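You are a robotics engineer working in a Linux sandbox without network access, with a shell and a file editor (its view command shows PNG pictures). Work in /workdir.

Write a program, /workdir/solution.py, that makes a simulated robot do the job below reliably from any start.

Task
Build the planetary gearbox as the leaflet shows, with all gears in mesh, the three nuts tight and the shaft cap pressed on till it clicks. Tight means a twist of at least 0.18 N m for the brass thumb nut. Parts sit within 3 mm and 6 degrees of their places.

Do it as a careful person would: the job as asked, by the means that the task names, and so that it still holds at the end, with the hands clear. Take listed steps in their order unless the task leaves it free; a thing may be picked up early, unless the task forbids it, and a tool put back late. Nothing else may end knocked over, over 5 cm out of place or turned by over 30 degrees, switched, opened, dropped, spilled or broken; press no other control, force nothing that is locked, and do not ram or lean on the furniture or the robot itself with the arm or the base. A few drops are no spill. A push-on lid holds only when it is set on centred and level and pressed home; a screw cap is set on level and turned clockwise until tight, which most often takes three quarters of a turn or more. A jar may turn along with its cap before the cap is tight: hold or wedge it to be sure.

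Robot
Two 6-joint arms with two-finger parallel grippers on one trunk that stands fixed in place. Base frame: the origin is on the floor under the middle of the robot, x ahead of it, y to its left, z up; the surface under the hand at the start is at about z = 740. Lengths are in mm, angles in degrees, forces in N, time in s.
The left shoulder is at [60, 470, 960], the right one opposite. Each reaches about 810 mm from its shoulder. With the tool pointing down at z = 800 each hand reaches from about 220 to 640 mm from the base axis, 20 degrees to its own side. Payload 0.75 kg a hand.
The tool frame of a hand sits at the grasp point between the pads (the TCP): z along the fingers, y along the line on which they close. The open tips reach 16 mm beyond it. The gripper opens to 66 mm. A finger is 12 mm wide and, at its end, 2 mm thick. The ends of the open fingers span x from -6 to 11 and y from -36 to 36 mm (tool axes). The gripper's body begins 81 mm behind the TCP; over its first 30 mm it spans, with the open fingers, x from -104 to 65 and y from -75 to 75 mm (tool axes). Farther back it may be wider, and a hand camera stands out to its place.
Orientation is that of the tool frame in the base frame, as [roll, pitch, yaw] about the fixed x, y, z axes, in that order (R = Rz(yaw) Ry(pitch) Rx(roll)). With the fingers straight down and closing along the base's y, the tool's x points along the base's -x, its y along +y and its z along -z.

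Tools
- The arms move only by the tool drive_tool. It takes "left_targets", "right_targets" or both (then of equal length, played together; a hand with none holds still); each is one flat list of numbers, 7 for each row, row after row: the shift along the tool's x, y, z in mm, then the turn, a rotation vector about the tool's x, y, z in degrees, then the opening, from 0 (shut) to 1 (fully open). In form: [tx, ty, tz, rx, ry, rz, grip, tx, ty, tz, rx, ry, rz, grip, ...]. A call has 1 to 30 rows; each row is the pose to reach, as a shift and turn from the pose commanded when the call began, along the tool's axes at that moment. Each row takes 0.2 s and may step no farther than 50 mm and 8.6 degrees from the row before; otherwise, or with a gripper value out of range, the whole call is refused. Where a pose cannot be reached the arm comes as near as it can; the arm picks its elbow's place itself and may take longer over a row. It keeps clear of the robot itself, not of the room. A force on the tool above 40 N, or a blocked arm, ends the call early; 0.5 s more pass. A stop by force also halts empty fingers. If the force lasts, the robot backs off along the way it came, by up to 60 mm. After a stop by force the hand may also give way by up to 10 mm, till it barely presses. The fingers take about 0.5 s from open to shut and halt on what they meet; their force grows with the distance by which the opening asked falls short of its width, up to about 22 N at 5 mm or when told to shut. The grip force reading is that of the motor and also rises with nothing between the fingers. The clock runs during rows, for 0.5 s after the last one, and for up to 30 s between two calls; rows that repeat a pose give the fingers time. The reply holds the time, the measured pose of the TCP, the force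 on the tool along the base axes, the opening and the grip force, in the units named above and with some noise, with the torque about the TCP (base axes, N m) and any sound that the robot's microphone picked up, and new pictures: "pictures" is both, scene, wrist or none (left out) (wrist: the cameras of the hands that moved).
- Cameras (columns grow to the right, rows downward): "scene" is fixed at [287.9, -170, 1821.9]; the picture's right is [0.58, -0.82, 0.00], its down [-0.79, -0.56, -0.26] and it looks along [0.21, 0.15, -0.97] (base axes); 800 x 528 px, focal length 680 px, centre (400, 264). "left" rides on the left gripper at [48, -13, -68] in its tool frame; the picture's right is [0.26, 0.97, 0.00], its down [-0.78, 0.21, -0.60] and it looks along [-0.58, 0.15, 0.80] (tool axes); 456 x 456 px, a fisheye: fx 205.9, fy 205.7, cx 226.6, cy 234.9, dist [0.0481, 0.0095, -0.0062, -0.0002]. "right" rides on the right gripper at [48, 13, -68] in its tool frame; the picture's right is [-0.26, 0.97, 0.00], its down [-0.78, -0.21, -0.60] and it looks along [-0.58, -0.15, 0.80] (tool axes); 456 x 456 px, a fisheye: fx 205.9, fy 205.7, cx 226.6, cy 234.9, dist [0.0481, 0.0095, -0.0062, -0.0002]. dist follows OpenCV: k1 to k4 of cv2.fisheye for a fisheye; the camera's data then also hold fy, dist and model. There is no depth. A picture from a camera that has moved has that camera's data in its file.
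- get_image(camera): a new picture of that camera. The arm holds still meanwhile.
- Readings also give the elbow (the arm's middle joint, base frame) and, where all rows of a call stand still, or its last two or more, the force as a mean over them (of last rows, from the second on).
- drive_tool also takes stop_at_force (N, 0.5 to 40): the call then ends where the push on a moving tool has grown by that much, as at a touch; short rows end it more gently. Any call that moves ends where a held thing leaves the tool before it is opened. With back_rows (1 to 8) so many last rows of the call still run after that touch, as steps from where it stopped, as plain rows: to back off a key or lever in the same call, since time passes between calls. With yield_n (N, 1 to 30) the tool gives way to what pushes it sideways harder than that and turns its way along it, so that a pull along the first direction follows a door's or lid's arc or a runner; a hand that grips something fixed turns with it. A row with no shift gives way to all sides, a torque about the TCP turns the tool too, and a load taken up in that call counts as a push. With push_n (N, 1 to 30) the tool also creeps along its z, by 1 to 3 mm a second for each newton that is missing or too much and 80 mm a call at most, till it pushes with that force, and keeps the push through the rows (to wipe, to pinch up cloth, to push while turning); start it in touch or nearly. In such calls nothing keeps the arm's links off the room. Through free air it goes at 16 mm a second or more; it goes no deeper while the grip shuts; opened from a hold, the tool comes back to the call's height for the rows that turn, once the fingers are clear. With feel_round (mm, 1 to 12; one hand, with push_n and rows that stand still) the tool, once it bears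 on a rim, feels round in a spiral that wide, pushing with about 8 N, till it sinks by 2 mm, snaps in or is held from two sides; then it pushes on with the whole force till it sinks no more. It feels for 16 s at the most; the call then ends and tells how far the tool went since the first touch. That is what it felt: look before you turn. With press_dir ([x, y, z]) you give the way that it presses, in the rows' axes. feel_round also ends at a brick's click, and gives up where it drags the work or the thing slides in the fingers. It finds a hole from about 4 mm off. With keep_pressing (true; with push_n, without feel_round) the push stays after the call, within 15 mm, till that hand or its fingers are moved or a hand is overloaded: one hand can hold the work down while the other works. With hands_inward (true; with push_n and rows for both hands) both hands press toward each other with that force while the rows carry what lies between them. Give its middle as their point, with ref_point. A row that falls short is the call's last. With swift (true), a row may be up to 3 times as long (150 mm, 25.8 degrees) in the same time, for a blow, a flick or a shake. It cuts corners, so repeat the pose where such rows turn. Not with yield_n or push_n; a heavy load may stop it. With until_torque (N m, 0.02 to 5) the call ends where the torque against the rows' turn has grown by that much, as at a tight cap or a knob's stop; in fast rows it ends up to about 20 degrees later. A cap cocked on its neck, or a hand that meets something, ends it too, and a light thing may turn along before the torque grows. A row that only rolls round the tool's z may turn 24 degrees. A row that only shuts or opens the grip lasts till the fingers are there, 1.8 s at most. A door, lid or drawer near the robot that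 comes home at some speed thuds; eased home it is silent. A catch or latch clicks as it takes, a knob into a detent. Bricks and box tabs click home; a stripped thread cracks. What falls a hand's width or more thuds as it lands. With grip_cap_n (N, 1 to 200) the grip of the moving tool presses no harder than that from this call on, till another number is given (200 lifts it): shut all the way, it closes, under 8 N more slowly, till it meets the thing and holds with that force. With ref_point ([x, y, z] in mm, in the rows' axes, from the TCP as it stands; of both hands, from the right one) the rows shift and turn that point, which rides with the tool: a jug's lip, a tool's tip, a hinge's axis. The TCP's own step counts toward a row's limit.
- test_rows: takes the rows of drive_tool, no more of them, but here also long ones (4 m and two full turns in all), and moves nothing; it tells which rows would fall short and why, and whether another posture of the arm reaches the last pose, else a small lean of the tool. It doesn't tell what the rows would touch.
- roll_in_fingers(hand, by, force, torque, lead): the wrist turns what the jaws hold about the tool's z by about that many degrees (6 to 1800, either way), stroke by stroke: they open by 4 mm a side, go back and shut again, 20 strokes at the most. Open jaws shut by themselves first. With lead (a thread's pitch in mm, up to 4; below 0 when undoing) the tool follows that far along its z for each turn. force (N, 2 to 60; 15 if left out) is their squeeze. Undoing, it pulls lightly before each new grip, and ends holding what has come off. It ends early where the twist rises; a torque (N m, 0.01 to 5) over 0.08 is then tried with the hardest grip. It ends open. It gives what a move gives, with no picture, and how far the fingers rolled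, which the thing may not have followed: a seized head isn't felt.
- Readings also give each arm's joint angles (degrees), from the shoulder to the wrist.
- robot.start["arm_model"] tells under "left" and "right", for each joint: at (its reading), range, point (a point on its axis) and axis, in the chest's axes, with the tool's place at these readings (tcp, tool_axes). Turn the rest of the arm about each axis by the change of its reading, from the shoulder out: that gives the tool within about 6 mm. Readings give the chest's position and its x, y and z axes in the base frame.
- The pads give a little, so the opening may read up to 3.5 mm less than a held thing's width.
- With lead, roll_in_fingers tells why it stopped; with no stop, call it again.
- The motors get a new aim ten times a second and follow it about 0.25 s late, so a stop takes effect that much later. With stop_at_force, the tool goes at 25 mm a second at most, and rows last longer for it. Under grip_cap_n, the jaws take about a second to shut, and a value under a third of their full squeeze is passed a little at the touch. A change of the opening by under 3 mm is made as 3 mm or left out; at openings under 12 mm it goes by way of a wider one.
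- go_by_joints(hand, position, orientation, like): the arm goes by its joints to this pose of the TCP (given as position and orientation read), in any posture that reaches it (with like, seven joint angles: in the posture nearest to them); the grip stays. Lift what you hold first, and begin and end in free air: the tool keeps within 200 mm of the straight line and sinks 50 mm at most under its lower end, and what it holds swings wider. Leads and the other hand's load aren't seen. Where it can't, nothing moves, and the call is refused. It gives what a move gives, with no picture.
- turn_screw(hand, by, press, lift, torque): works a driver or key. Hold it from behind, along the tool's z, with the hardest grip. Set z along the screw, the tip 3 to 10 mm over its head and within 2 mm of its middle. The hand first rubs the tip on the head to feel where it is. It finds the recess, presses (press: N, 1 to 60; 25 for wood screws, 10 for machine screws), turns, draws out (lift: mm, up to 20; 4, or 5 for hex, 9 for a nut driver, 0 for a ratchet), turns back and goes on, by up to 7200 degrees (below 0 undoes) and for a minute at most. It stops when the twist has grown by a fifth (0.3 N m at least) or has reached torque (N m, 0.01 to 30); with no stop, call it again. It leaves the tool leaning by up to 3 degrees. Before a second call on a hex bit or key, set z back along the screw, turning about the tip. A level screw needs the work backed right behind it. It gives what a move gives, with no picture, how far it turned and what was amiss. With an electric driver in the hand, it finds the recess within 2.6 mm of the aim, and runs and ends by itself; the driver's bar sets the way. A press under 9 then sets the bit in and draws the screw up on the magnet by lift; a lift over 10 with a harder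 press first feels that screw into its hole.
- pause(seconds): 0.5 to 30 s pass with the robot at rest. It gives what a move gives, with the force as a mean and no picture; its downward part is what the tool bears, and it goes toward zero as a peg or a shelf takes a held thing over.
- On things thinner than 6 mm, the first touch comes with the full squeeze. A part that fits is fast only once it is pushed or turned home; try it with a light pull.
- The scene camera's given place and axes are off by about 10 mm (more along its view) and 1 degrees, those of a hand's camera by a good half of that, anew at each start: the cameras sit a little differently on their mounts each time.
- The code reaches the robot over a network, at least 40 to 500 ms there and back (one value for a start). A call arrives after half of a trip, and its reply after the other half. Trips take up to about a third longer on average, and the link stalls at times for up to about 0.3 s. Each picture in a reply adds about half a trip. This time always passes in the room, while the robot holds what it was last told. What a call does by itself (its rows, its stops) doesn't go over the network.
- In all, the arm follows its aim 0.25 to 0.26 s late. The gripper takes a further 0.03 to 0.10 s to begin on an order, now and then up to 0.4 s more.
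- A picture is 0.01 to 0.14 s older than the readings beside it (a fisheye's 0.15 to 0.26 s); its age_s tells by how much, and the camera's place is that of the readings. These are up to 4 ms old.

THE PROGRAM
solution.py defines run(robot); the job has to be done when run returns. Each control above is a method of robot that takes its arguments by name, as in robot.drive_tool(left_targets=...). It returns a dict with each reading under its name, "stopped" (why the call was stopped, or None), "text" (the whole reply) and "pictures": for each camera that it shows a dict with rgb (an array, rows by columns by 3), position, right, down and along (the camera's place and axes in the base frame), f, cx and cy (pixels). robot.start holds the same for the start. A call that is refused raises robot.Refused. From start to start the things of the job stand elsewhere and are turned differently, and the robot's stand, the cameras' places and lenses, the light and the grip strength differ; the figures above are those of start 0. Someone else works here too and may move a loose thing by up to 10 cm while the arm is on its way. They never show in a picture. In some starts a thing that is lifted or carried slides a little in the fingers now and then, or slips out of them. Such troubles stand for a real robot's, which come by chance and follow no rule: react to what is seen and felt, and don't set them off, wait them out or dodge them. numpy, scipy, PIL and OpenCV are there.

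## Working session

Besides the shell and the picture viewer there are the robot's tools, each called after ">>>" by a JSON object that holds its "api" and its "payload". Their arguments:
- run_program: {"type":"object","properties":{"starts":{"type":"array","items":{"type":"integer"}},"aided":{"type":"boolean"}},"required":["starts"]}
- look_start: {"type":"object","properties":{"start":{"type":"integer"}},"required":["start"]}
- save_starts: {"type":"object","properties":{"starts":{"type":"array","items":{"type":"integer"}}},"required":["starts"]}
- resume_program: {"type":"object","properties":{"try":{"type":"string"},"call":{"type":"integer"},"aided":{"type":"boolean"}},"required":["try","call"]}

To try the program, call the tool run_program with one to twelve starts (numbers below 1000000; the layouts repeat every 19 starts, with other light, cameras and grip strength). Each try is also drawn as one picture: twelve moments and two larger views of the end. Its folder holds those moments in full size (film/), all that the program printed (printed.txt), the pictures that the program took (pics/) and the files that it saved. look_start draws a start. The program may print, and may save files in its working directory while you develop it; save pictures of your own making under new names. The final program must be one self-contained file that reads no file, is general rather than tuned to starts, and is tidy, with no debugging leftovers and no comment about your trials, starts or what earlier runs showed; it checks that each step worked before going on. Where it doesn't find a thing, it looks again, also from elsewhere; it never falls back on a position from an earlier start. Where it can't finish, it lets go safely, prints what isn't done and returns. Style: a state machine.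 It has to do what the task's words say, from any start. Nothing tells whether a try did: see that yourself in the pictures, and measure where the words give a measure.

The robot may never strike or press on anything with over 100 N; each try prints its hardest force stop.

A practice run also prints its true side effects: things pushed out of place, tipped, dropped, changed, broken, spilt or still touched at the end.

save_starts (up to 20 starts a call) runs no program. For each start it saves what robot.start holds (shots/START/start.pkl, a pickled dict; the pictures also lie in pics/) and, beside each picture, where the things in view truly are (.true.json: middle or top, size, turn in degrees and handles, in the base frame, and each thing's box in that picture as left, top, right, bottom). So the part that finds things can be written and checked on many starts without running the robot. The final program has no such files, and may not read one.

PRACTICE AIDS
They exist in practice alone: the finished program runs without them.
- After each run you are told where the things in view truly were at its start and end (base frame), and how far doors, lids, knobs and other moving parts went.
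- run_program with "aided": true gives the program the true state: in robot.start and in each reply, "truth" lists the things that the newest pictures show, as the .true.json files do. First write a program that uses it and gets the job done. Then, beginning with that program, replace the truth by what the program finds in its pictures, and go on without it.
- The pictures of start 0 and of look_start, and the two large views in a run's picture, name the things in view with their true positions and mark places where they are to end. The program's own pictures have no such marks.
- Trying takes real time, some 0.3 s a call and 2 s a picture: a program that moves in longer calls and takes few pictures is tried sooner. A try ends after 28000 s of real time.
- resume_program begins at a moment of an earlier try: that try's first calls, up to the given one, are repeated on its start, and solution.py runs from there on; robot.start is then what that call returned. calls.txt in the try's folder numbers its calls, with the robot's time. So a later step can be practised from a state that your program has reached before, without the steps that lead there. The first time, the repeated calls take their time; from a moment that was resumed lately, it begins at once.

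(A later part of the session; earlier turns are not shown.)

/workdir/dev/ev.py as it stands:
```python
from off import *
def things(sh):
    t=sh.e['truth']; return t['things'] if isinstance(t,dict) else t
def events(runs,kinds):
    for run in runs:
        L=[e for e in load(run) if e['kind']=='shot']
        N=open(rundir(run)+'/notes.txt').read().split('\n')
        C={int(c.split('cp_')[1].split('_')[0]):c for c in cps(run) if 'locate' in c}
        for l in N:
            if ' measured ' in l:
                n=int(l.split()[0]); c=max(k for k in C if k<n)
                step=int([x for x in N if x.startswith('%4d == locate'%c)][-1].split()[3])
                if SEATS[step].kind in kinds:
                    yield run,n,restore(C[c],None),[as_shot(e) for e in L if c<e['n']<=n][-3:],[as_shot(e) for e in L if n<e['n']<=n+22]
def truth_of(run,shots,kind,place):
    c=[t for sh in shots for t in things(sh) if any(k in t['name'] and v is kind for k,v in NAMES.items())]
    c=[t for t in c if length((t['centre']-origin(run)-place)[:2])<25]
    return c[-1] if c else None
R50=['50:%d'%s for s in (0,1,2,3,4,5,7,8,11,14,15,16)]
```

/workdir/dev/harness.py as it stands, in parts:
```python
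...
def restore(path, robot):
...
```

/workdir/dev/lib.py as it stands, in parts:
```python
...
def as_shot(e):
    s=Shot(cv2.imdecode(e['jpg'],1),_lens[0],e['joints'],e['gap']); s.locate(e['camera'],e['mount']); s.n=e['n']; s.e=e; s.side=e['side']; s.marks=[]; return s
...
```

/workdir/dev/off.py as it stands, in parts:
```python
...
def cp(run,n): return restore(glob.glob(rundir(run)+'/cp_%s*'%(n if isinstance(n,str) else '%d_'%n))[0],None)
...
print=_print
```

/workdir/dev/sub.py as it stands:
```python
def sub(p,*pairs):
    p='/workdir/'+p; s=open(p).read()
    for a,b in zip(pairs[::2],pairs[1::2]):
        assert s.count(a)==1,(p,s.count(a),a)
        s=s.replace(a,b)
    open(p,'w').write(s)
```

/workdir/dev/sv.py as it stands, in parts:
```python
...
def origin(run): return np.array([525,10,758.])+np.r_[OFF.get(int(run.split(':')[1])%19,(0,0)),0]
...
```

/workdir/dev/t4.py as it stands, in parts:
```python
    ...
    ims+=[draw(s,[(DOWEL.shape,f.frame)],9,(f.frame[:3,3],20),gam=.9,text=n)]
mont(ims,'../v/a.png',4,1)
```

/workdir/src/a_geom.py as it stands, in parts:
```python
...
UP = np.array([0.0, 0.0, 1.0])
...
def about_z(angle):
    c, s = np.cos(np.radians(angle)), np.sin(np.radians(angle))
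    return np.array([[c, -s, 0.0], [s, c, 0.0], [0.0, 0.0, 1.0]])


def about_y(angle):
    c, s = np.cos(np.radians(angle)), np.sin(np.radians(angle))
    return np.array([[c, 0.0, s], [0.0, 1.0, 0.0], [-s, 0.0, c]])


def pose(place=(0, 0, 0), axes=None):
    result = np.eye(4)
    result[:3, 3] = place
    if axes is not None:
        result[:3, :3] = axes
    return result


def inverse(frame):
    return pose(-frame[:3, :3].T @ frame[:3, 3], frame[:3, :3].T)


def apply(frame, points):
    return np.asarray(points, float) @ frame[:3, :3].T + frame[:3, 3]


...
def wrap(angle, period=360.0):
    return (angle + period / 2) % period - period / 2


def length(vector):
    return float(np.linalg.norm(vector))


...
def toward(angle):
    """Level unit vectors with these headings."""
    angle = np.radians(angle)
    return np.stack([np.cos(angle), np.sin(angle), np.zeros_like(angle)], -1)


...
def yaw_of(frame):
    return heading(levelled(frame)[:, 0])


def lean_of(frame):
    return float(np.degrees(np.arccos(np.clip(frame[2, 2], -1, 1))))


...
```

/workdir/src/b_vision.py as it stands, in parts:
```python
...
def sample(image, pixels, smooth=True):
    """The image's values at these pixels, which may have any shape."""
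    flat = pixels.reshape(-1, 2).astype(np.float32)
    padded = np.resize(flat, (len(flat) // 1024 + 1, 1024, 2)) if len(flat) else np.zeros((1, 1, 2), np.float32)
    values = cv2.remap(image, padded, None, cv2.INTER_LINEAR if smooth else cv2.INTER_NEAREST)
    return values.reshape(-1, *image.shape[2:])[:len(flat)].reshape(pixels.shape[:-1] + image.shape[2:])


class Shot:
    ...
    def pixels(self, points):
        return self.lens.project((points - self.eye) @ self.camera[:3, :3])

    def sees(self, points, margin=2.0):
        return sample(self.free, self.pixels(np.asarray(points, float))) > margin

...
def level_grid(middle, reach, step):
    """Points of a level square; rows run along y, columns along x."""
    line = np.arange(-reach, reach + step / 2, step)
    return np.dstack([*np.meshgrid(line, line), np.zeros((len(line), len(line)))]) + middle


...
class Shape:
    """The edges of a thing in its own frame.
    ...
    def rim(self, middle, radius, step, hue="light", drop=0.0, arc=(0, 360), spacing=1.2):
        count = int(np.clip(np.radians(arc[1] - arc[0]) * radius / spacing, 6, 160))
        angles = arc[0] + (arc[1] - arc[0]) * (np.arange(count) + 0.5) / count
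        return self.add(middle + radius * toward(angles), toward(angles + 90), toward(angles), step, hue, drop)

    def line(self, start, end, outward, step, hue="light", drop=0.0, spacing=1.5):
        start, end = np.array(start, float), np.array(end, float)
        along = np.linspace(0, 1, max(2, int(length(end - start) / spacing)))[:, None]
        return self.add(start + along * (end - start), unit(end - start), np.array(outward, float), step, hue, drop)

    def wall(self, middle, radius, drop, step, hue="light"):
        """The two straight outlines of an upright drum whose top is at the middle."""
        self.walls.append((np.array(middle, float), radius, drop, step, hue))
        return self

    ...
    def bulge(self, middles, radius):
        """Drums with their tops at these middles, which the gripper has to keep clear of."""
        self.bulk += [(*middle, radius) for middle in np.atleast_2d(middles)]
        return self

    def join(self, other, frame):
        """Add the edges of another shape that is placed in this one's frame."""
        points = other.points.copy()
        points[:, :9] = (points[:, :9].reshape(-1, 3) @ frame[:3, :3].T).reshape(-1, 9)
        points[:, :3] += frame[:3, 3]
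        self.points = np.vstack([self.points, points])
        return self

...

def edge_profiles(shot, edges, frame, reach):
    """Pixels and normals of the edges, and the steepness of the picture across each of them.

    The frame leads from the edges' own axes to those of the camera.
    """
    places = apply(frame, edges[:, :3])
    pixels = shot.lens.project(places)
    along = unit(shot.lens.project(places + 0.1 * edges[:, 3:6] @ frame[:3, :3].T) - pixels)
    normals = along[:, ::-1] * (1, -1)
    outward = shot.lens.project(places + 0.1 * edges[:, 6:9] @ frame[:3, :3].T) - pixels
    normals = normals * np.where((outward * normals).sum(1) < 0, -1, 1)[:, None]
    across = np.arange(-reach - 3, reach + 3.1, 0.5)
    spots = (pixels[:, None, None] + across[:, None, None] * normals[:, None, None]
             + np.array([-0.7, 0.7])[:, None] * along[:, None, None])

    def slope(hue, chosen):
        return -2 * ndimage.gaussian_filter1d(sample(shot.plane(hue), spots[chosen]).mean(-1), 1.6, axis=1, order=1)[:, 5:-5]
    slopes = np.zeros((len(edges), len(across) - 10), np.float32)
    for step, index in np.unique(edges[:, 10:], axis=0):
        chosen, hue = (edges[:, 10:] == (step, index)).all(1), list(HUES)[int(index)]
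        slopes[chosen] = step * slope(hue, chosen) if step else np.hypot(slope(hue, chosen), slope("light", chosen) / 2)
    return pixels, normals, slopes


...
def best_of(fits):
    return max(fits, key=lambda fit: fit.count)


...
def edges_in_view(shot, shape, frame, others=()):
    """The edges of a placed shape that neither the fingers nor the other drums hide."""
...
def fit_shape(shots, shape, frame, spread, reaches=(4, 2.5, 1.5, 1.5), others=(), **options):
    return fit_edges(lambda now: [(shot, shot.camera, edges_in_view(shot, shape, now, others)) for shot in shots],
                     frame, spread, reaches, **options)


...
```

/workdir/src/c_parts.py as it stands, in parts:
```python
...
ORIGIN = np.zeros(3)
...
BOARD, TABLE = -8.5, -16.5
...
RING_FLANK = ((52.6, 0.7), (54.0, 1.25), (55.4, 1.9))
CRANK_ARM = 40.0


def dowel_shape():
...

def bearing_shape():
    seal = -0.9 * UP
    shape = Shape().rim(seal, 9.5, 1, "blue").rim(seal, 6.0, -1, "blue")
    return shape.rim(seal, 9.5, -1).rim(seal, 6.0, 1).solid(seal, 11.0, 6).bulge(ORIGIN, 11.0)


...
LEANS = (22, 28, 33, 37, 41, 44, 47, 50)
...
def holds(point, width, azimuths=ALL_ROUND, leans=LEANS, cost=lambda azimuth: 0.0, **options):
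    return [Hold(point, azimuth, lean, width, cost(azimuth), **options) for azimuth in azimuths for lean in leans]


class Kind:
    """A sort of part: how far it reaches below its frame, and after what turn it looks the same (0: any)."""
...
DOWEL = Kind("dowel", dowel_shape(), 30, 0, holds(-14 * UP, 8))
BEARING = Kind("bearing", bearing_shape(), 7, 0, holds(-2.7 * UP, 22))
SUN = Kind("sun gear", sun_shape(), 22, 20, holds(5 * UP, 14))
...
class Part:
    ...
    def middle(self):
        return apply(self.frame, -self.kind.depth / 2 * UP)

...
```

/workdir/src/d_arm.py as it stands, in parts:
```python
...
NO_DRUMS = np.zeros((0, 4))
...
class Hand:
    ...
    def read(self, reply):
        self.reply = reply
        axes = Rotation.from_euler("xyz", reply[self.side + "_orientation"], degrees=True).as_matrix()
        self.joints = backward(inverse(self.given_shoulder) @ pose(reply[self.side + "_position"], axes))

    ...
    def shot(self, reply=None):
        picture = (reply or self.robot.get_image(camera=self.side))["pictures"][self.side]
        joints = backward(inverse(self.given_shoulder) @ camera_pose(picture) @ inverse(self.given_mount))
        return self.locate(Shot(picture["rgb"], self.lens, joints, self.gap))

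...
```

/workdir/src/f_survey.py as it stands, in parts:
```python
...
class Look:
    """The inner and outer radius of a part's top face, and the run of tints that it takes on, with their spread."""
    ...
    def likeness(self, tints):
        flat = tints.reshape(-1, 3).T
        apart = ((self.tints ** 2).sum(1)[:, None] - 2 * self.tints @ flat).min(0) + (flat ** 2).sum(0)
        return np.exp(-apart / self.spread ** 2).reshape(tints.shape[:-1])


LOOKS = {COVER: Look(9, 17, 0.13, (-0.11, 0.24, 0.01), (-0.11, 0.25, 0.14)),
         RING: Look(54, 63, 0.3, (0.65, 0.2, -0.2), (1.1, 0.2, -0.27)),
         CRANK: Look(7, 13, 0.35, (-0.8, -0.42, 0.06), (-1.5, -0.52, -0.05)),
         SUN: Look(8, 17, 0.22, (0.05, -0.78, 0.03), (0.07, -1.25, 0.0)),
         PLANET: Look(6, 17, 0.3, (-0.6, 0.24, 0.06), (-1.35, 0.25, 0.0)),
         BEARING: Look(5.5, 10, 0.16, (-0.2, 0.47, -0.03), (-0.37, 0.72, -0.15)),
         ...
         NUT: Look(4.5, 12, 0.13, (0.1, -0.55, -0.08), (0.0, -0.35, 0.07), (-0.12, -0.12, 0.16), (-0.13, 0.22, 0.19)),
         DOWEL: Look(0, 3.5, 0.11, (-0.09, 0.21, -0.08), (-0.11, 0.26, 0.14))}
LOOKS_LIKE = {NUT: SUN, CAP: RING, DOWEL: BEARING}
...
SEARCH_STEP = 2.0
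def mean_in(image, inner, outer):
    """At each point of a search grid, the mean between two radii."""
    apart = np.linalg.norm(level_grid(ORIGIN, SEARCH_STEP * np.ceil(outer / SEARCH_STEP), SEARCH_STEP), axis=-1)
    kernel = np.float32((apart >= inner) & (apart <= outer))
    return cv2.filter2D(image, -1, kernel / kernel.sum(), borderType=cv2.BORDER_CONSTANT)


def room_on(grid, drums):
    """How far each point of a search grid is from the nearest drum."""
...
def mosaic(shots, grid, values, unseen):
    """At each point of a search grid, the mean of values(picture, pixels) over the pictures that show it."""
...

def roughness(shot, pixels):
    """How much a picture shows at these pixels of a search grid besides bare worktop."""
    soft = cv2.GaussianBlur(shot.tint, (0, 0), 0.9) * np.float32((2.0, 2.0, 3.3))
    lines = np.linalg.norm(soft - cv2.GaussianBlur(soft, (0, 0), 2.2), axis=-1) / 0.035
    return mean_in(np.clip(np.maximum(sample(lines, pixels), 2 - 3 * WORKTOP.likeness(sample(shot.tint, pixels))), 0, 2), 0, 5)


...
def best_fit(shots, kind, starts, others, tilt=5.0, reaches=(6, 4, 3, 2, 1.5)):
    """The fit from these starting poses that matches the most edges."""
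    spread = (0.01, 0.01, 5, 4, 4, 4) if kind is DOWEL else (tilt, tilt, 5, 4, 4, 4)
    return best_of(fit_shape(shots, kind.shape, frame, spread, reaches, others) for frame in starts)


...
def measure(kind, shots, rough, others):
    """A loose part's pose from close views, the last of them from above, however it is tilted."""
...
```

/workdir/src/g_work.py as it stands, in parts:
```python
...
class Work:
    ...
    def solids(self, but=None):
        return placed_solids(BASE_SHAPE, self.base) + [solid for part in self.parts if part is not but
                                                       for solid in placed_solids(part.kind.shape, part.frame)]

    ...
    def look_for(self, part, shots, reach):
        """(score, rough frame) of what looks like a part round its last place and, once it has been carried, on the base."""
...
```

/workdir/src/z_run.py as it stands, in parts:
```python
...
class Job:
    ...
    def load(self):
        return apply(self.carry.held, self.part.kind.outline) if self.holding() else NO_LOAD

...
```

View /workdir/v/a.png

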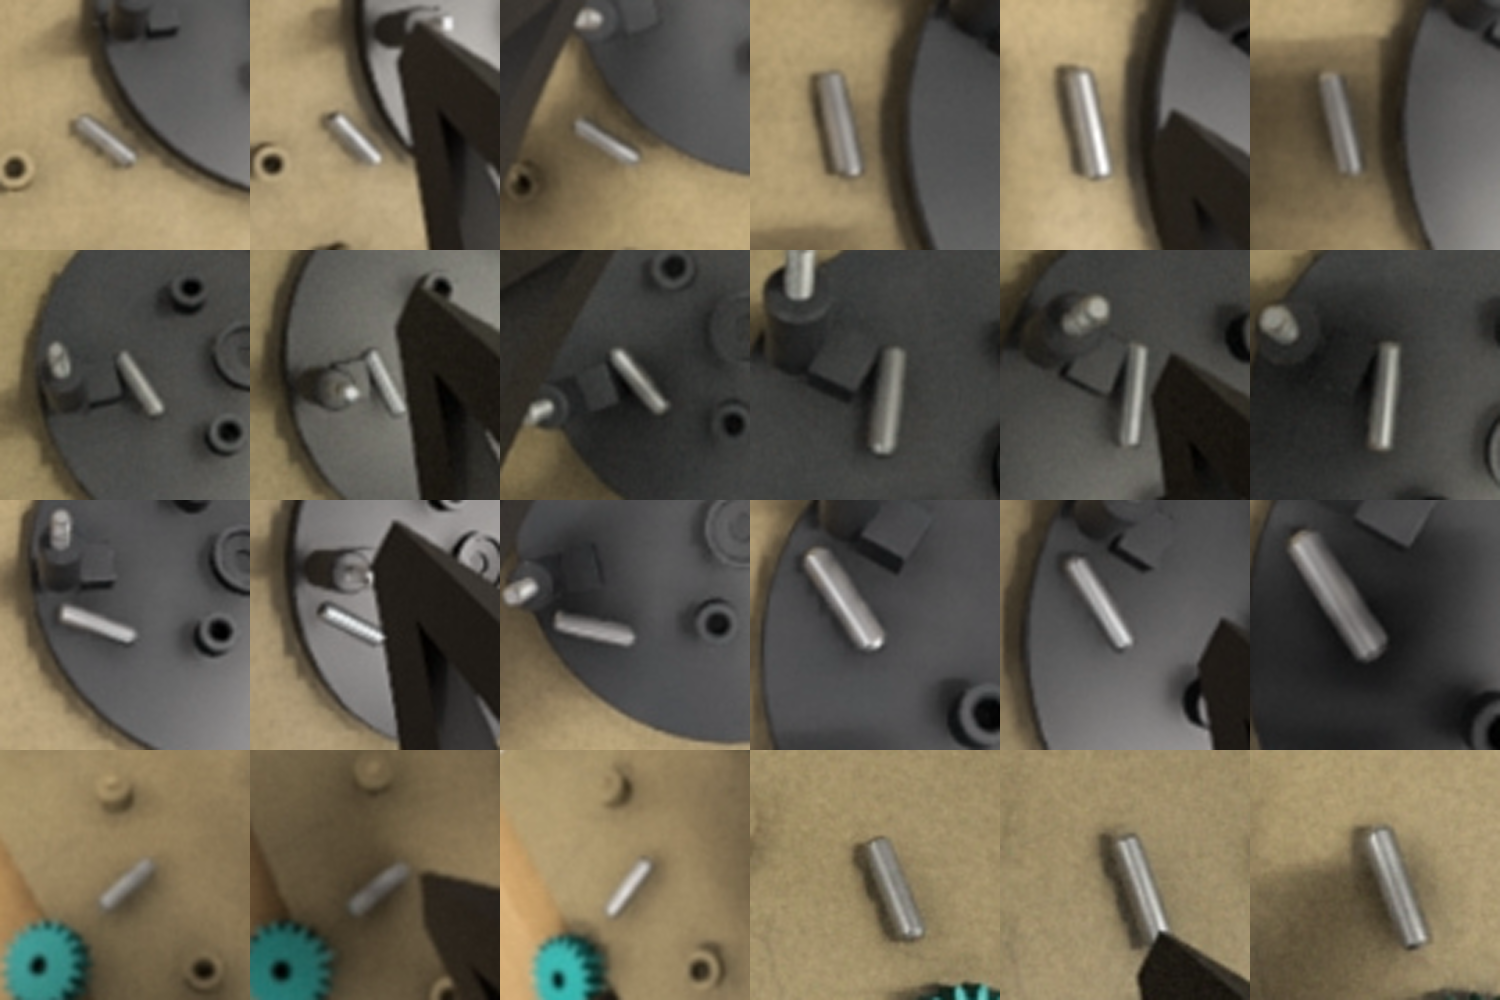

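```bash
cd /workdir; cp -r src src_058; python3 - <<'EOF'
exec(open('dev/sub.py').read())
sub('src/c_parts.py','''def bearing_shape():''','''def fallen_shape():
    shape = Shape().bulge([(along, 0, 0) for along in (-11, -5.5, 0, 5.5, 11)], 4.0)
    for side in (-1, 1):
        shape.line((-13, 3.7 * side, -4), (13, 3.7 * side, -4), (0, side, 0), 1, "steel", spacing=1.0)
        shape.line((14.8 * side, -2, -3.5), (14.8 * side, 2, -3.5), (side, 0, 0), 1, "steel", spacing=0.8)
    return shape


def bearing_shape():''',
'''BEARING = Kind(''','''FALLEN = Kind("fallen dowel", fallen_shape(), 8, 180, holds(-6.8 * UP, 8, (0, 180), (0, 11, *LEANS), beyond=0.0)
              + holds(-0.5 * UP, 8, (0, 180), (-41, -44, -47), beyond=-1.0))
STOOD_UP = pose((15, 0, -4), about_y(90))
BEARING = Kind(''')
sub('src/f_survey.py','''         DOWEL: Look(0, 3.5, 0.11, (-0.09, 0.21, -0.08), (-0.11, 0.26, 0.14))}''','''         DOWEL: Look(0, 3.5, 0.11, (-0.09, 0.21, -0.08), (-0.11, 0.26, 0.14)),
         FALLEN: Look(0, 3.0, 0.12, (-0.08, 0.19, -0.16), (-0.11, 0.25, 0.1))}''')
EOF
cd dev; cat > fd.py <<'EOF'
from ev import *
CASES=[('59:115',67),('59:118',66),('59:119',68),('59:120',66)]
def case(run,last):
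    S=[e for e in load(run) if e['kind']=='shot'][-6:]
    sh=[as_shot(e) for e in S]
    t=[t for t in things(sh[-1]) if 'dowel' in t['name'] and t.get('tilt',0)>30][0]
    job=cp(run,last); return job,sh,np.array(t['centre'])-origin(run),t
if __name__=='__main__':
  for run,last in CASES:
    job,sh,at,t=case(run,last)
    print(run,at,t['yaw'],[ (sample(s.tint,s.pixels(at+2*UP)[None])[0]).round(2).tolist() for s in sh if s.sees(at[None])[0]])
    part=job.part; part.frame=pose(at+np.array([15,10,15]))
    for kind in (DOWEL,FALLEN):
        part.kind=kind
        for name,shots,reach in (('search',sh[:3],220),('locate',sh[3:],130)):
            f=job.work.look_for(part,shots,reach)
            print('  ',kind.name,name,*['%.2f@%d,%d/%d'%(s,*(fr[:3,3]-at)[:2],yaw_of(fr)) for s,fr in f[:4]])
    fit=measure(FALLEN,sh[3:],f[0][1],job.work.solids(part)); print('   fit',fit.frame[:3,3]-at,yaw_of(fit.frame),lean_of(fit.frame),fit.share,fit.count)
EOF
python3 fd.py; sed -n '/^class Shot/,/^def hidden_by/p' ../src/b_vision.py
```

```text
59:115 [  6. 103.  -6.] -80.0 [[-0.10000000149011612, 0.25999999046325684, -0.009999999776482582], [-0.10999999940395355, 0.27000001072883606, 0.07999999821186066], [-0.09000000357627869, 0.25, -0.05999999865889549], [-0.10000000149011612, 0.25999999046325684, -0.029999999329447746], [-0.11999999731779099, 0.25999999046325684, 0.07999999821186066], [-0.10000000149011612, 0.25999999046325684, -0.05000000074505806]]
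   dowel search 0.50@32,-175/0 0.42@32,-41/0 0.38@1,6/0 0.35@-76,-79/0
   dowel locate 0.57@34,-181/0 0.48@36,-45/0 0.45@-7,4/0 0.31@-66,-53/0
   fallen dowel search 0.39@7,2/14 0.32@-9,0/6 0.28@-84,-89/57 0.27@-129,202/78
   fallen dowel locate 0.40@5,2/6 0.38@-9,0/12 0.21@64,-131/66 0.20@50,-153/54
   fit [-0.07 -0.76  3.18] 8.875147765775369 12.844739950556212 0.7473118279569892 139
59:118 [20. 42.  6.] -101.0 [[-0.10000000149011612, 0.27000001072883606, 0.009999999776482582], [-0.10999999940395355, 0.2800000011920929, 0.10000000149011612], [-0.09000000357627869, 0.25999999046325684, -0.019999999552965164], [-0.10000000149011612, 0.27000001072883606, -0.03999999910593033], [-0.10000000149011612, 0.27000001072883606, 0.05999999865889549], [-0.10000000149011612, 0.27000001072883606, 0.009999999776482582]]
   dowel search 0.55@20,-112/0 0.47@-100,-42/0 0.36@-2,-4/0 0.35@22,20/0
   dowel locate 0.56@20,22/0 0.55@20,-118/0 0.48@-8,2/0 0.47@-102,-44/0
   fallen dowel search 0.29@-106,-42/117 0.26@-8,0/171 0.25@4,-2/165 0.21@-96,-12/72
   fallen dowel locate 0.29@-86,-46/59 0.27@-98,-28/57 0.25@-108,-52/144 0.24@-4,-2/174
   fit [-85.58 -45.23  10.93] 47.5358126322139 1.9090959104164224e-06 0.38095238095238093 16
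59:119 [12. 66.  6.] -58.0 [[-0.10000000149011612, 0.27000001072883606, 0.009999999776482582], [-0.14000000059604645, 0.2800000011920929, 0.10999999940395355], [-0.09000000357627869, 0.27000001072883606, -0.05000000074505806], [-0.10999999940395355, 0.2800000011920929, -0.029999999329447746], [-0.11999999731779099, 0.2800000011920929, 0.07999999821186066], [-0.10000000149011612, 0.25999999046325684, -0.03999999910593033]]
   dowel search 0.55@26,-138/0 0.51@-92,-68/0 0.43@-125,222/0 0.39@26,-2/0
   dowel locate 0.57@30,-2/0 0.51@28,-142/0 0.39@-2,4/0 0.38@-74,-44/0
   fallen dowel search 0.26@-90,-52/59 0.24@-6,-4/36 0.20@8,6/29 0.18@-98,-64/57
   fallen dowel locate 0.30@-2,-2/33 0.25@8,6/39 0.23@-90,-54/63 0.21@-2,-140/3
   fit [-0.85 -2.17  6.07] 33.46028417210723 21.3560938702613 0.7204301075268817 134
59:120 [-103.  191.   -6.] 105.0 [[-0.14000000059604645, 0.25, -0.019999999552965164], [-0.12999999523162842, 0.25999999046325684, -0.12999999523162842], [-0.12999999523162842, 0.2800000011920929, 0.10000000149011612], [-0.11999999731779099, 0.23000000417232513, -0.029999999329447746], [-0.11999999731779099, 0.27000001072883606, 0.07000000029802322], [-0.10000000149011612, 0.25, -0.019999999552965164]]
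   dowel search 0.56@7,-12/0 0.52@151,-127/0 0.41@25,-199/0 0.40@-25,100/0
   dowel locate 0.49@-5,8/0 0.37@117,-48/0 0.34@61,-48/0 0.33@-19,6/0
   fallen dowel search 0.36@-7,-4/18 0.33@9,0/18 0.32@-23,114/84 0.30@-23,126/87
   fallen dowel locate 0.43@5,4/14 0.42@-7,0/6 0.12@81,-68/96 0.10@145,-66/111
   fit [ 0.75 -2.49  2.63] 14.989797696041329 22.080593553694616 0.7816091954022989 136
class Shot:
    """A picture with the joints and the opening at that moment, and where its camera was."""

    def __init__(self, rgb, lens, joints, gap):
        self.rgb, self.lens, self.joints, self.gap = rgb.astype(np.float32), lens, joints, gap
        self.camera = self.mount = self.free = None
        self.planes = {}

    def locate(self, camera, mount):
        """Set the camera's pose in the room and on the tool, and mask the fingers."""
        self.camera, self.mount = camera, mount
        rays = self.lens.field @ np.float32(mount[:3, :3].T)
        hidden = np.uint8(~self.lens.inside | (rays[..., 2] * (mount[0, 3] - BAR[0]) < -rays[..., 0] * (BAR[1] - mount[2, 3])))
        for side in (-1, 1):
            body = apply(inverse(mount), (FINGER_BODY + (0, self.gap / 2, 0)) * (1, side, 1))
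            along = np.linspace(0, 1, 12)[:, None, None, None]
            pixels = self.lens.project((body[:, None] * along + body[None] * (1 - along)).reshape(-1, 3))
            cv2.fillConvexPoly(hidden, cv2.convexHull(np.int32(np.round(pixels))), 1)
        self.free = ndimage.distance_transform_edt(hidden == 0).astype(np.float32)

    @property
    def tool(self):
        return self.camera @ inverse(self.mount)

    @property
    def eye(self):
        return self.camera[:3, 3]

    def plane(self, hue):
        if hue not in self.planes:
            self.planes[hue] = self.rgb @ np.float32(HUES[hue])
        return self.planes[hue]

    def tint(self):
        """Log red and blue against green, and a share of log green, less those of the worktop."""
        red, green, blue = np.moveaxis(np.log(self.rgb + 8), -1, 0)
        tint = np.dstack([red - green, blue - green, 0.3 * green])
        worktop = (self.free > 3) & (tint[..., 1] < -0.12) & (abs(tint[..., 0] - 0.15) < 0.17)
        return tint - np.median(tint[worktop] if worktop.any() else tint[self.lens.inside], axis=0)

    def pixels(self, points):
        return self.lens.project((points - self.eye) @ self.camera[:3, :3])

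    def sees(self, points, margin=2.0):
        return sample(self.free, self.pixels(np.asarray(points, float))) > margin

    def sees_between_fingers(self, points):
        """Which points of a held part no finger stands in front of."""
        ends = np.vstack([self.mount[:3, 3], apply(inverse(self.tool), points)])
        seen = sample(np.uint8(self.lens.inside), self.pixels(points), False) > 0
        for side in (-1, 1):
            outside = (ends * (1, side, 1) - (0, self.gap / 2 + 0.3, 0)) @ FINGER_FACES[:, :3].T + FINGER_FACES[:, 3]
            fall = outside[1:] - outside[0]
            crossing = outside[1:] / np.where(abs(fall) < 1e-9, 1e-9, fall)
            seen &= np.where(fall > 0, crossing, 0).max(1).clip(0) >= np.where(fall < 0, crossing, 1).min(1)
        return seen

    def on_level(self, pixels, height):
        """Where the rays through these pixels meet a level plane."""
        rays = self.lens.rays(np.asarray(pixels, float)) @ self.camera[:3, :3].T
        return self.eye + rays * (height - self.eye[2]) / np.minimum(rays[..., 2:], -0.02)


def level_grid(middle, reach, step):
    """Points of a level square; rows run along y, columns along x."""
    line = np.arange(-reach, reach + step / 2, step)
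    return np.dstack([*np.meshgrid(line, line), np.zeros((len(line), len(line)))]) + middle


def hidden_by(drums, eye, points):
```

```bash
cd /workdir; python3 - <<'EOF'
exec(open('dev/sub.py').read())
sub('src/f_survey.py','''         DOWEL: Look(0, 3.5, 0.11, (-0.09, 0.21, -0.08), (-0.11, 0.26, 0.14)),
         FALLEN: Look(0, 3.0, 0.12, (-0.08, 0.19, -0.16), (-0.11, 0.25, 0.1))}''','''         DOWEL: Look(0, 3.5, 0.11, (-0.09, 0.21, -0.08), (-0.11, 0.26, 0.14))}''',
'''def roughness(shot, pixels):''','''def sight_fallen(shots, middle, reach, taken):
    """Like sight, for a dowel that lies on its side: a short bar, bluer or brighter than all that is round it."""
    grid, angles = level_grid(middle + 5 * UP, reach, SEARCH_STEP), np.arange(0.0, 180.0, 10.0)
    image = np.float32(mosaic(shots, grid, lambda shot, pixels: np.minimum(sample(shot.tint, pixels), 0.27) @ (0, 1, 1), 0.0))
    steel = mosaic(shots, grid, lambda shot, pixels: LOOKS[DOWEL].likeness(sample(shot.tint, pixels)), 0.0)
    offsets, scores = level_grid(ORIGIN, 24, SEARCH_STEP), []

    def mean(area):
        return cv2.filter2D(image, -1, np.float32(area) / area.sum(), borderType=cv2.BORDER_REPLICATE)
    for angle in angles:
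        along, aside = offsets @ toward(angle), offsets @ toward(angle + 90)
        halves = [mean((abs(along - 8 * side) < 5) & (abs(aside) < 2.5)) for side in (-1, 1)]
        beside = [mean((abs(along) < 12) & (abs(aside - 8 * side) < 2)) for side in (-1, 1)]
        beyond = [mean((abs(along - 20 * side) < 2.5) & (abs(aside) < 4)) for side in (-1, 1)]
        scores.append(np.min(halves, 0) - np.max(beside + beyond, 0))
    score = np.max(scores, 0) / 0.2 * mean_in(steel, 0, 3) * (room_on(grid, taken) > 3)
    found = []
    while len(found) < 3 and score.max() > 0.3:
        cell = np.unravel_index(score.argmax(), score.shape)
        found.append((score.max(), pose(grid[cell] + 3 * UP, about_z(angles[np.argmax(scores, 0)[cell]]))))
        score[np.linalg.norm(grid - grid[cell], axis=-1) < 25] = 0
    return found


def roughness(shot, pixels):''','''if kind is DOWEL else (tilt''','''if kind in (DOWEL, FALLEN) else (tilt''')
EOF
cd dev; cat > fd2.py <<'EOF'
from fd import *
for run,last in CASES:
    job,sh,at,t=case(run,last)
    print(run,at,t['yaw'])
    for name,shots,reach in (('search',sh[:3],220),('locate',sh[3:],130)):
      for fl in (BOARD,0):
        f=sight_fallen(shots,np.r_[at[:2]+(15,11),fl],reach,NO_DRUMS)
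        print('  ',name,fl,*['%.2f@%d,%d/%d'%(s,*(fr[:3,3]-at)[:2],yaw_of(fr)) for s,fr in f[:4]])
    fit=measure(FALLEN,sh[3:],f[0][1],job.work.solids(job.part)); print('   fit',fit.frame[:3,3]-at,yaw_of(fit.frame),lean_of(fit.frame),fit.share,fit.count)
EOF
python3 fd2.py; cat > fd3.py <<'EOF'
from fd import *
for s in (44,74,95,96,99,100,102,103,106,109,111,113):
    run='58:%d'%s; out=[]
    for _,n,job,shots,_ in events([run],(DOWEL,)):
        f=sight_fallen(shots,np.r_[job.part.middle[:2],BOARD],130,NO_DRUMS)
        out+=['%.2f@%d,%d'%(sc,*(fr[:3,3]-job.part.place)[:2]) for sc,fr in f]
    c=[c for c in cps(run) if 'choose' in c][0]; n=int(c.split('cp_')[1].split('_')[0]); job=restore(c,None)
    shots=[as_shot(e) for e in load(run) if e['kind']=='shot' and e['n']<=n][-18:]
    t0=time.time(); f=sight_fallen(shots,job.work.middle,540,NO_DRUMS)
    print(s,out,'survey',['%.2f@%d,%d'%(sc,*fr[:2,3]) for sc,fr in f],round(time.time()-t0,1))
EOF
python3 fd3.py
```

```text
59:115 [  6. 103.  -6.] -80.0
   search -8.5 0.68@-1,-1/10
   search 0
   locate -8.5 0.81@-3,-1/10
   locate 0 0.65@-3,1/10
   fit [-0.4   0.07  2.14] 9.610012860159216 5.533085616490783e-06 0.5860215053763441 109
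59:118 [20. 42.  6.] -101.0
   search -8.5
   search 0 0.36@-1,1/170
   locate -8.5 0.44@-91,-49/59 0.32@1,-3/170
   locate 0 0.45@1,-1/170
   fit [-0.36 -0.7   4.83] 168.99984337744314 6.3890569402603996e-06 0.536144578313253 89
59:119 [12. 66.  6.] -58.0
   search -8.5
   search 0 0.51@1,1/29
   locate -8.5 0.60@1,-1/29
   locate 0 0.78@1,1/40
   fit [-0.63 -0.34 -1.15] 33.153191125250046 6.776618231767655e-06 0.46236559139784944 86
59:120 [-103.  191.   -6.] 105.0
   search -8.5 0.67@1,1/20
   search 0 0.42@5,-3/0
   locate -8.5 0.86@-1,1/20
   locate 0 0.58@-3,3/20
   fit [ 0.38 -2.08 -0.97] 15.038249082513092 2.831646840510158e-06 0.45454545454545453 80
44 [] survey ['0.72@98,-340', '0.69@32,-330', '0.66@72,-330'] 1.6
74 [] survey ['0.75@50,-330', '0.72@82,-322', '0.64@126,-384'] 1.6
95 [] survey ['0.65@84,-322', '0.62@60,-330', '0.60@28,-330'] 1.7
96 ['0.57@-50,-64'] survey ['0.72@50,-330', '0.70@98,-340', '0.55@128,-386'] 1.8
99 [] survey ['0.64@108,-334', '0.60@32,-330', '0.59@128,-384'] 1.7
100 [] survey ['0.65@106,-332', '0.62@128,-384', '0.59@50,-330'] 1.6
102 [] survey ['0.67@100,-338', '0.60@132,-382', '0.56@32,-330'] 1.6
103 [] survey ['0.68@74,-330', '0.68@98,-340', '0.52@130,-384'] 1.6
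106 ['0.44@60,-38', '0.36@66,120'] survey ['0.72@106,-320', '0.63@128,-386', '0.61@74,-330'] 1.7
109 ['0.36@50,-24'] survey ['0.68@106,-332', '0.60@128,-384', '0.56@28,-330'] 1.7
111 ['0.43@62,-4', '0.32@-114,-80', '0.32@-88,-102'] survey ['0.66@106,-332', '0.60@128,-386', '0.55@70,-330'] 1.6
113 [] survey ['0.65@84,-332', '0.64@106,-320', '0.60@30,-330'] 1.6
```

```bash
cd /workdir; python3 - <<'EOF'
exec(open('dev/sub.py').read())
sub('src/b_vision.py','''def edge_profiles(''','''class LaidShape(Shape):
    """An upright shape, laid into a frame."""

    def __init__(self, upright, frame):
        super().__init__()
        self.upright, self.frame = upright, frame

    def seen_from(self, eye):
        view = Shape()
        view.points = self.upright.seen_from(apply(inverse(self.frame), eye))
        return Shape().join(view, self.frame).points


def edge_profiles(''')
sub('src/c_parts.py','''    shape = Shape().bulge([(along, 0, 0) for along in (-11, -5.5, 0, 5.5, 11)], 4.0)
    for side in (-1, 1):
        shape.line((-13, 3.7 * side, -4), (13, 3.7 * side, -4), (0, side, 0), 1, "steel", spacing=1.0)
        shape.line((14.8 * side, -2, -3.5), (14.8 * side, 2, -3.5), (side, 0, 0), 1, "steel", spacing=0.8)
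    return shape
''','''    rod = Shape().rim(ORIGIN, 3.0, 1, "steel", drop=30).wall(ORIGIN, 3.6, 30, 1, "steel")
    return LaidShape(rod, STOOD_UP).bulge([(along, 0, 0) for along in (-11, -5.5, 0, 5.5, 11)], 4.0)
''','''STOOD_UP = pose((15, 0, -4), about_y(90))
''','','''CRANK_ARM = 40.0
''','''CRANK_ARM = 40.0
STOOD_UP = pose((15, 0, -4), about_y(90))
''')
EOF
cd dev; cat > fd4.py <<'EOF'
from fd import *
ims=[]
for r,hue,st in ((3.6,'steel',1),(3.2,'steel',1),(3.9,'steel',1),(3.6,'steel',0),(3.9,'steel',0),(3.5,'white',1)):
  FALLEN.shape.upright=Shape().rim(ORIGIN, r-0.6, st, hue, drop=30).wall(ORIGIN, r, 30, st, hue)
  out=[]
  for run,last in CASES:
    job,sh,at,t=case(run,last)
    fit=measure(FALLEN,sh[3:],pose(at+(1,1,4),about_z(t['yaw']+94)),job.work.solids(job.part)); out.append('%s %.0f %.2f %d |'%((fit.frame[:3,3]-at-4*UP).round(1),wrap(yaw_of(fit.frame)-t['yaw']-90,180),fit.share,fit.count))
    if len(ims)<12:
      for s in sh[3:]:
        p=np.clip(s.pixels(at).astype(int),30,425); im=cv2.resize(s.rgb.astype(np.uint8)[p[1]-30:p[1]+30,p[0]-30:p[0]+30],(240,240),interpolation=cv2.INTER_CUBIC)
        for q in s.pixels(apply(fit.frame,edges_in_view(s,FALLEN.shape,fit.frame)[:,:3])): cv2.circle(im,tuple(((q-p+30.5)*4).astype(int).tolist()),1,(255,0,0),-1)
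        ims.append(im)
  print(r,hue,st,*out)
cv2.imwrite('../v/a.png',np.vstack([np.hstack(ims[i:i+6]) for i in (0,6)])[...,::-1])
EOF
python3 fd4.py
```

```text
3.6 steel 1 [ 0.1  0.2 -1.8] -1 0.49 74 | [ 0.4 -0.6 -4.2] -1 0.45 68 | [0.5 0.4 5.1] 0 0.43 66 | [-0.7 -2.4 -5.8] 0 0.45 63 |
3.2 steel 1 [0.1 0.6 0.8] -1 0.73 108 | [ 0.8 -0.1  1.4] -0 0.53 75 | [-2.1 -1.4  2.4] -0 0.53 78 | [-1.2 -1.9 -3.6] 0 0.48 64 |
3.9 steel 1 [-0.3 -0.1 -4.1] -0 0.46 74 | [ 0.1 -0.9 -6.2] -0 0.34 54 | [-0.7 -0.6 -7.6] 0 0.39 62 | [ 0.8 -2.6 -7.3] 0 0.39 57 |
3.6 steel 0 [ 0.3  0.3 -2.1] -1 0.52 79 | [ 0.2 -0.5 -4.4] -1 0.58 87 | [-0.3 -0.1 -5.3] 1 0.52 79 | [  0.2  -1.8 -14.8] 0 0.59 86 |
3.9 steel 0 [ 0.5  1.5 -8. ] -0 0.59 95 | [ 0.2 -0.6 -5.3] 0 0.50 79 | [-0.4 -0.1 -6.6] 1 0.57 90 | [-0.1  3.3 -1.1] -0 0.70 103 |
3.5 white 1 [ 0.2  0.3 -1.9] -1 0.50 75 | [ 0.2 -0.4 -3.7] -1 0.51 77 | [0.4 0.5 4.7] 1 0.50 76 | [ 0.8 -2.  -5.9] 0 0.43 61 |
```

View /workdir/v/a.png

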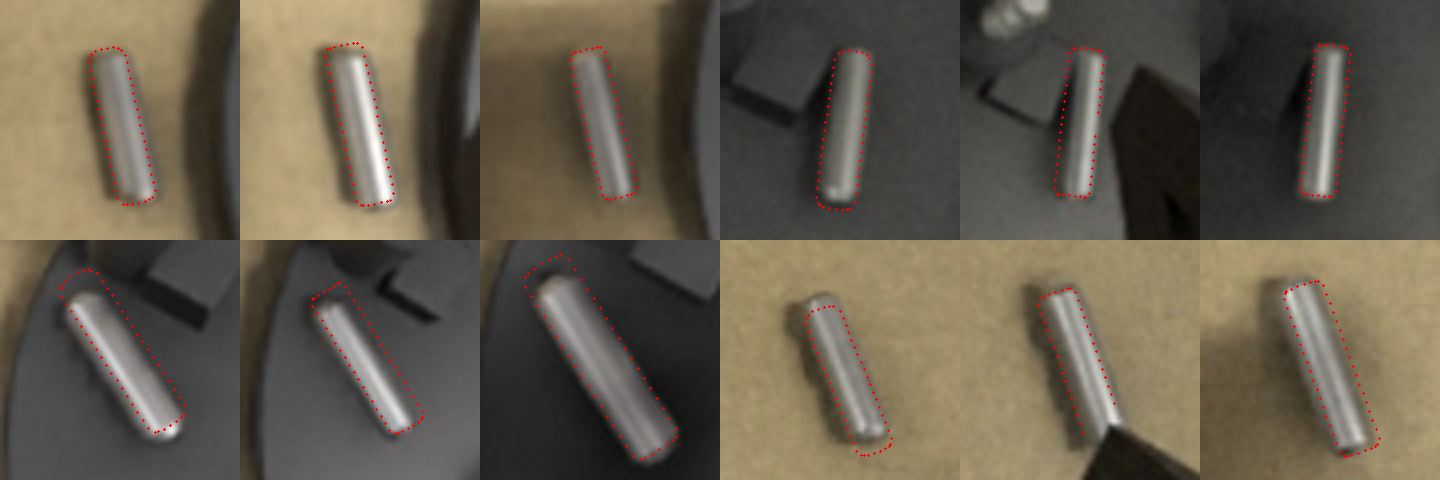

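```bash
cd /workdir/dev; cat > fd4.py <<'EOF'
from fd import *
C=[case(*c) for c in CASES]
for r,hue,st,L in ((3.2,'steel',1,29),(2.9,'steel',1,29),(2.6,'steel',1,29),(2.3,'steel',1,29),(2.9,'white',1,29),(2.6,'white',1,29),(2.6,'white',1,28),(4,'steel',0,30)):
  e=(30-L)/2
  FALLEN.shape.upright=Shape().rim(-e*UP, r-0.4, st, hue, drop=L).wall(-e*UP, r, L, st, hue)
  out=[]
  for job,sh,at,t in C:
    fl=0 if length(at[:2])<87 else BOARD
    fit=best_of(fit_shape(sh[3:],FALLEN.shape,pose(np.r_[at[:2]+d,fl+8],about_z(t['yaw']+94)),(0.01,0.01,5,4,4,1),(6,4,3,2,1.5),job.work.solids(job.part)) for d in ((1,1),(-1,-1)))
    out.append('%s %.0f %.2f %d |'%((fit.frame[:3,3]-at-4*UP).round(1),wrap(yaw_of(fit.frame)-t['yaw']-90,180),fit.share,fit.count))
  print(r,hue,st,*out)
EOF
python3 fd4.py
```

```text
3.2 steel 1 [-0.4  0.6  1.2] -1 0.78 116 | [ 0.2 -0.2 -2.1] -0 0.57 84 | [-0.1 -0.7 -1.5] 1 0.50 74 | [-1.6 -1.2  1.5] 0 0.49 66 |
2.9 steel 1 [-0.4  0.6  1.2] -0 0.70 103 | [ 0.2 -0.2 -1.5] 0 0.63 91 | [ 0.1 -0.9 -1.6] 1 0.59 87 | [-1.8 -0.8  1.5] 1 0.63 83 |
2.6 steel 1 [-0.4  0.5  1.5] -0 0.55 78 | [ 0.3 -0.1 -0.6] 1 0.79 110 | [ 0.1 -0.9 -1.9] 1 0.56 79 | [-1.7 -0.5  1.6] 0 0.79 101 |
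2.3 steel 1 [-0.5 -0.1  1.1] 1 0.47 64 | [ 0.2 -0.3 -1. ] -0 0.67 91 | [-0.7 -0.7 -1.8] 0 0.54 73 | [-1.5 -0.3  1.1] 0 0.82 99 |
2.9 white 1 [-0.3  0.7  1.1] -0 0.81 119 | [ 0.1 -0.2 -1.4] -0 0.68 100 | [ 0.1 -0.8 -1.3] 1 0.61 90 | [-1.7 -0.9  1.5] 1 0.49 65 |
2.6 white 1 [-0.3  0.7  1.5] -0 0.65 91 | [ 0.2 -0.  -0.5] 0 0.77 107 | [ 0.2 -0.8 -1.8] 1 0.59 83 | [-1.8 -0.5  1.3] 0 0.71 91 |
2.6 white 1 [-0.8  0.6  1.5] -0 0.64 86 | [ 0.   0.  -0.4] 0 0.78 103 | [-0.3 -1.1 -2. ] 1 0.59 79 | [-1.2 -0.4  1.2] 0 0.71 88 |
4 steel 0 [0.1 1.7 1. ] 1 0.49 79 | [-0.1  0.7 -2.3] -0 0.46 72 | [-0.1  0.5 -1.9] 2 0.40 64 | [-1.9 -2.1  1.7] 0 0.48 70 |
```

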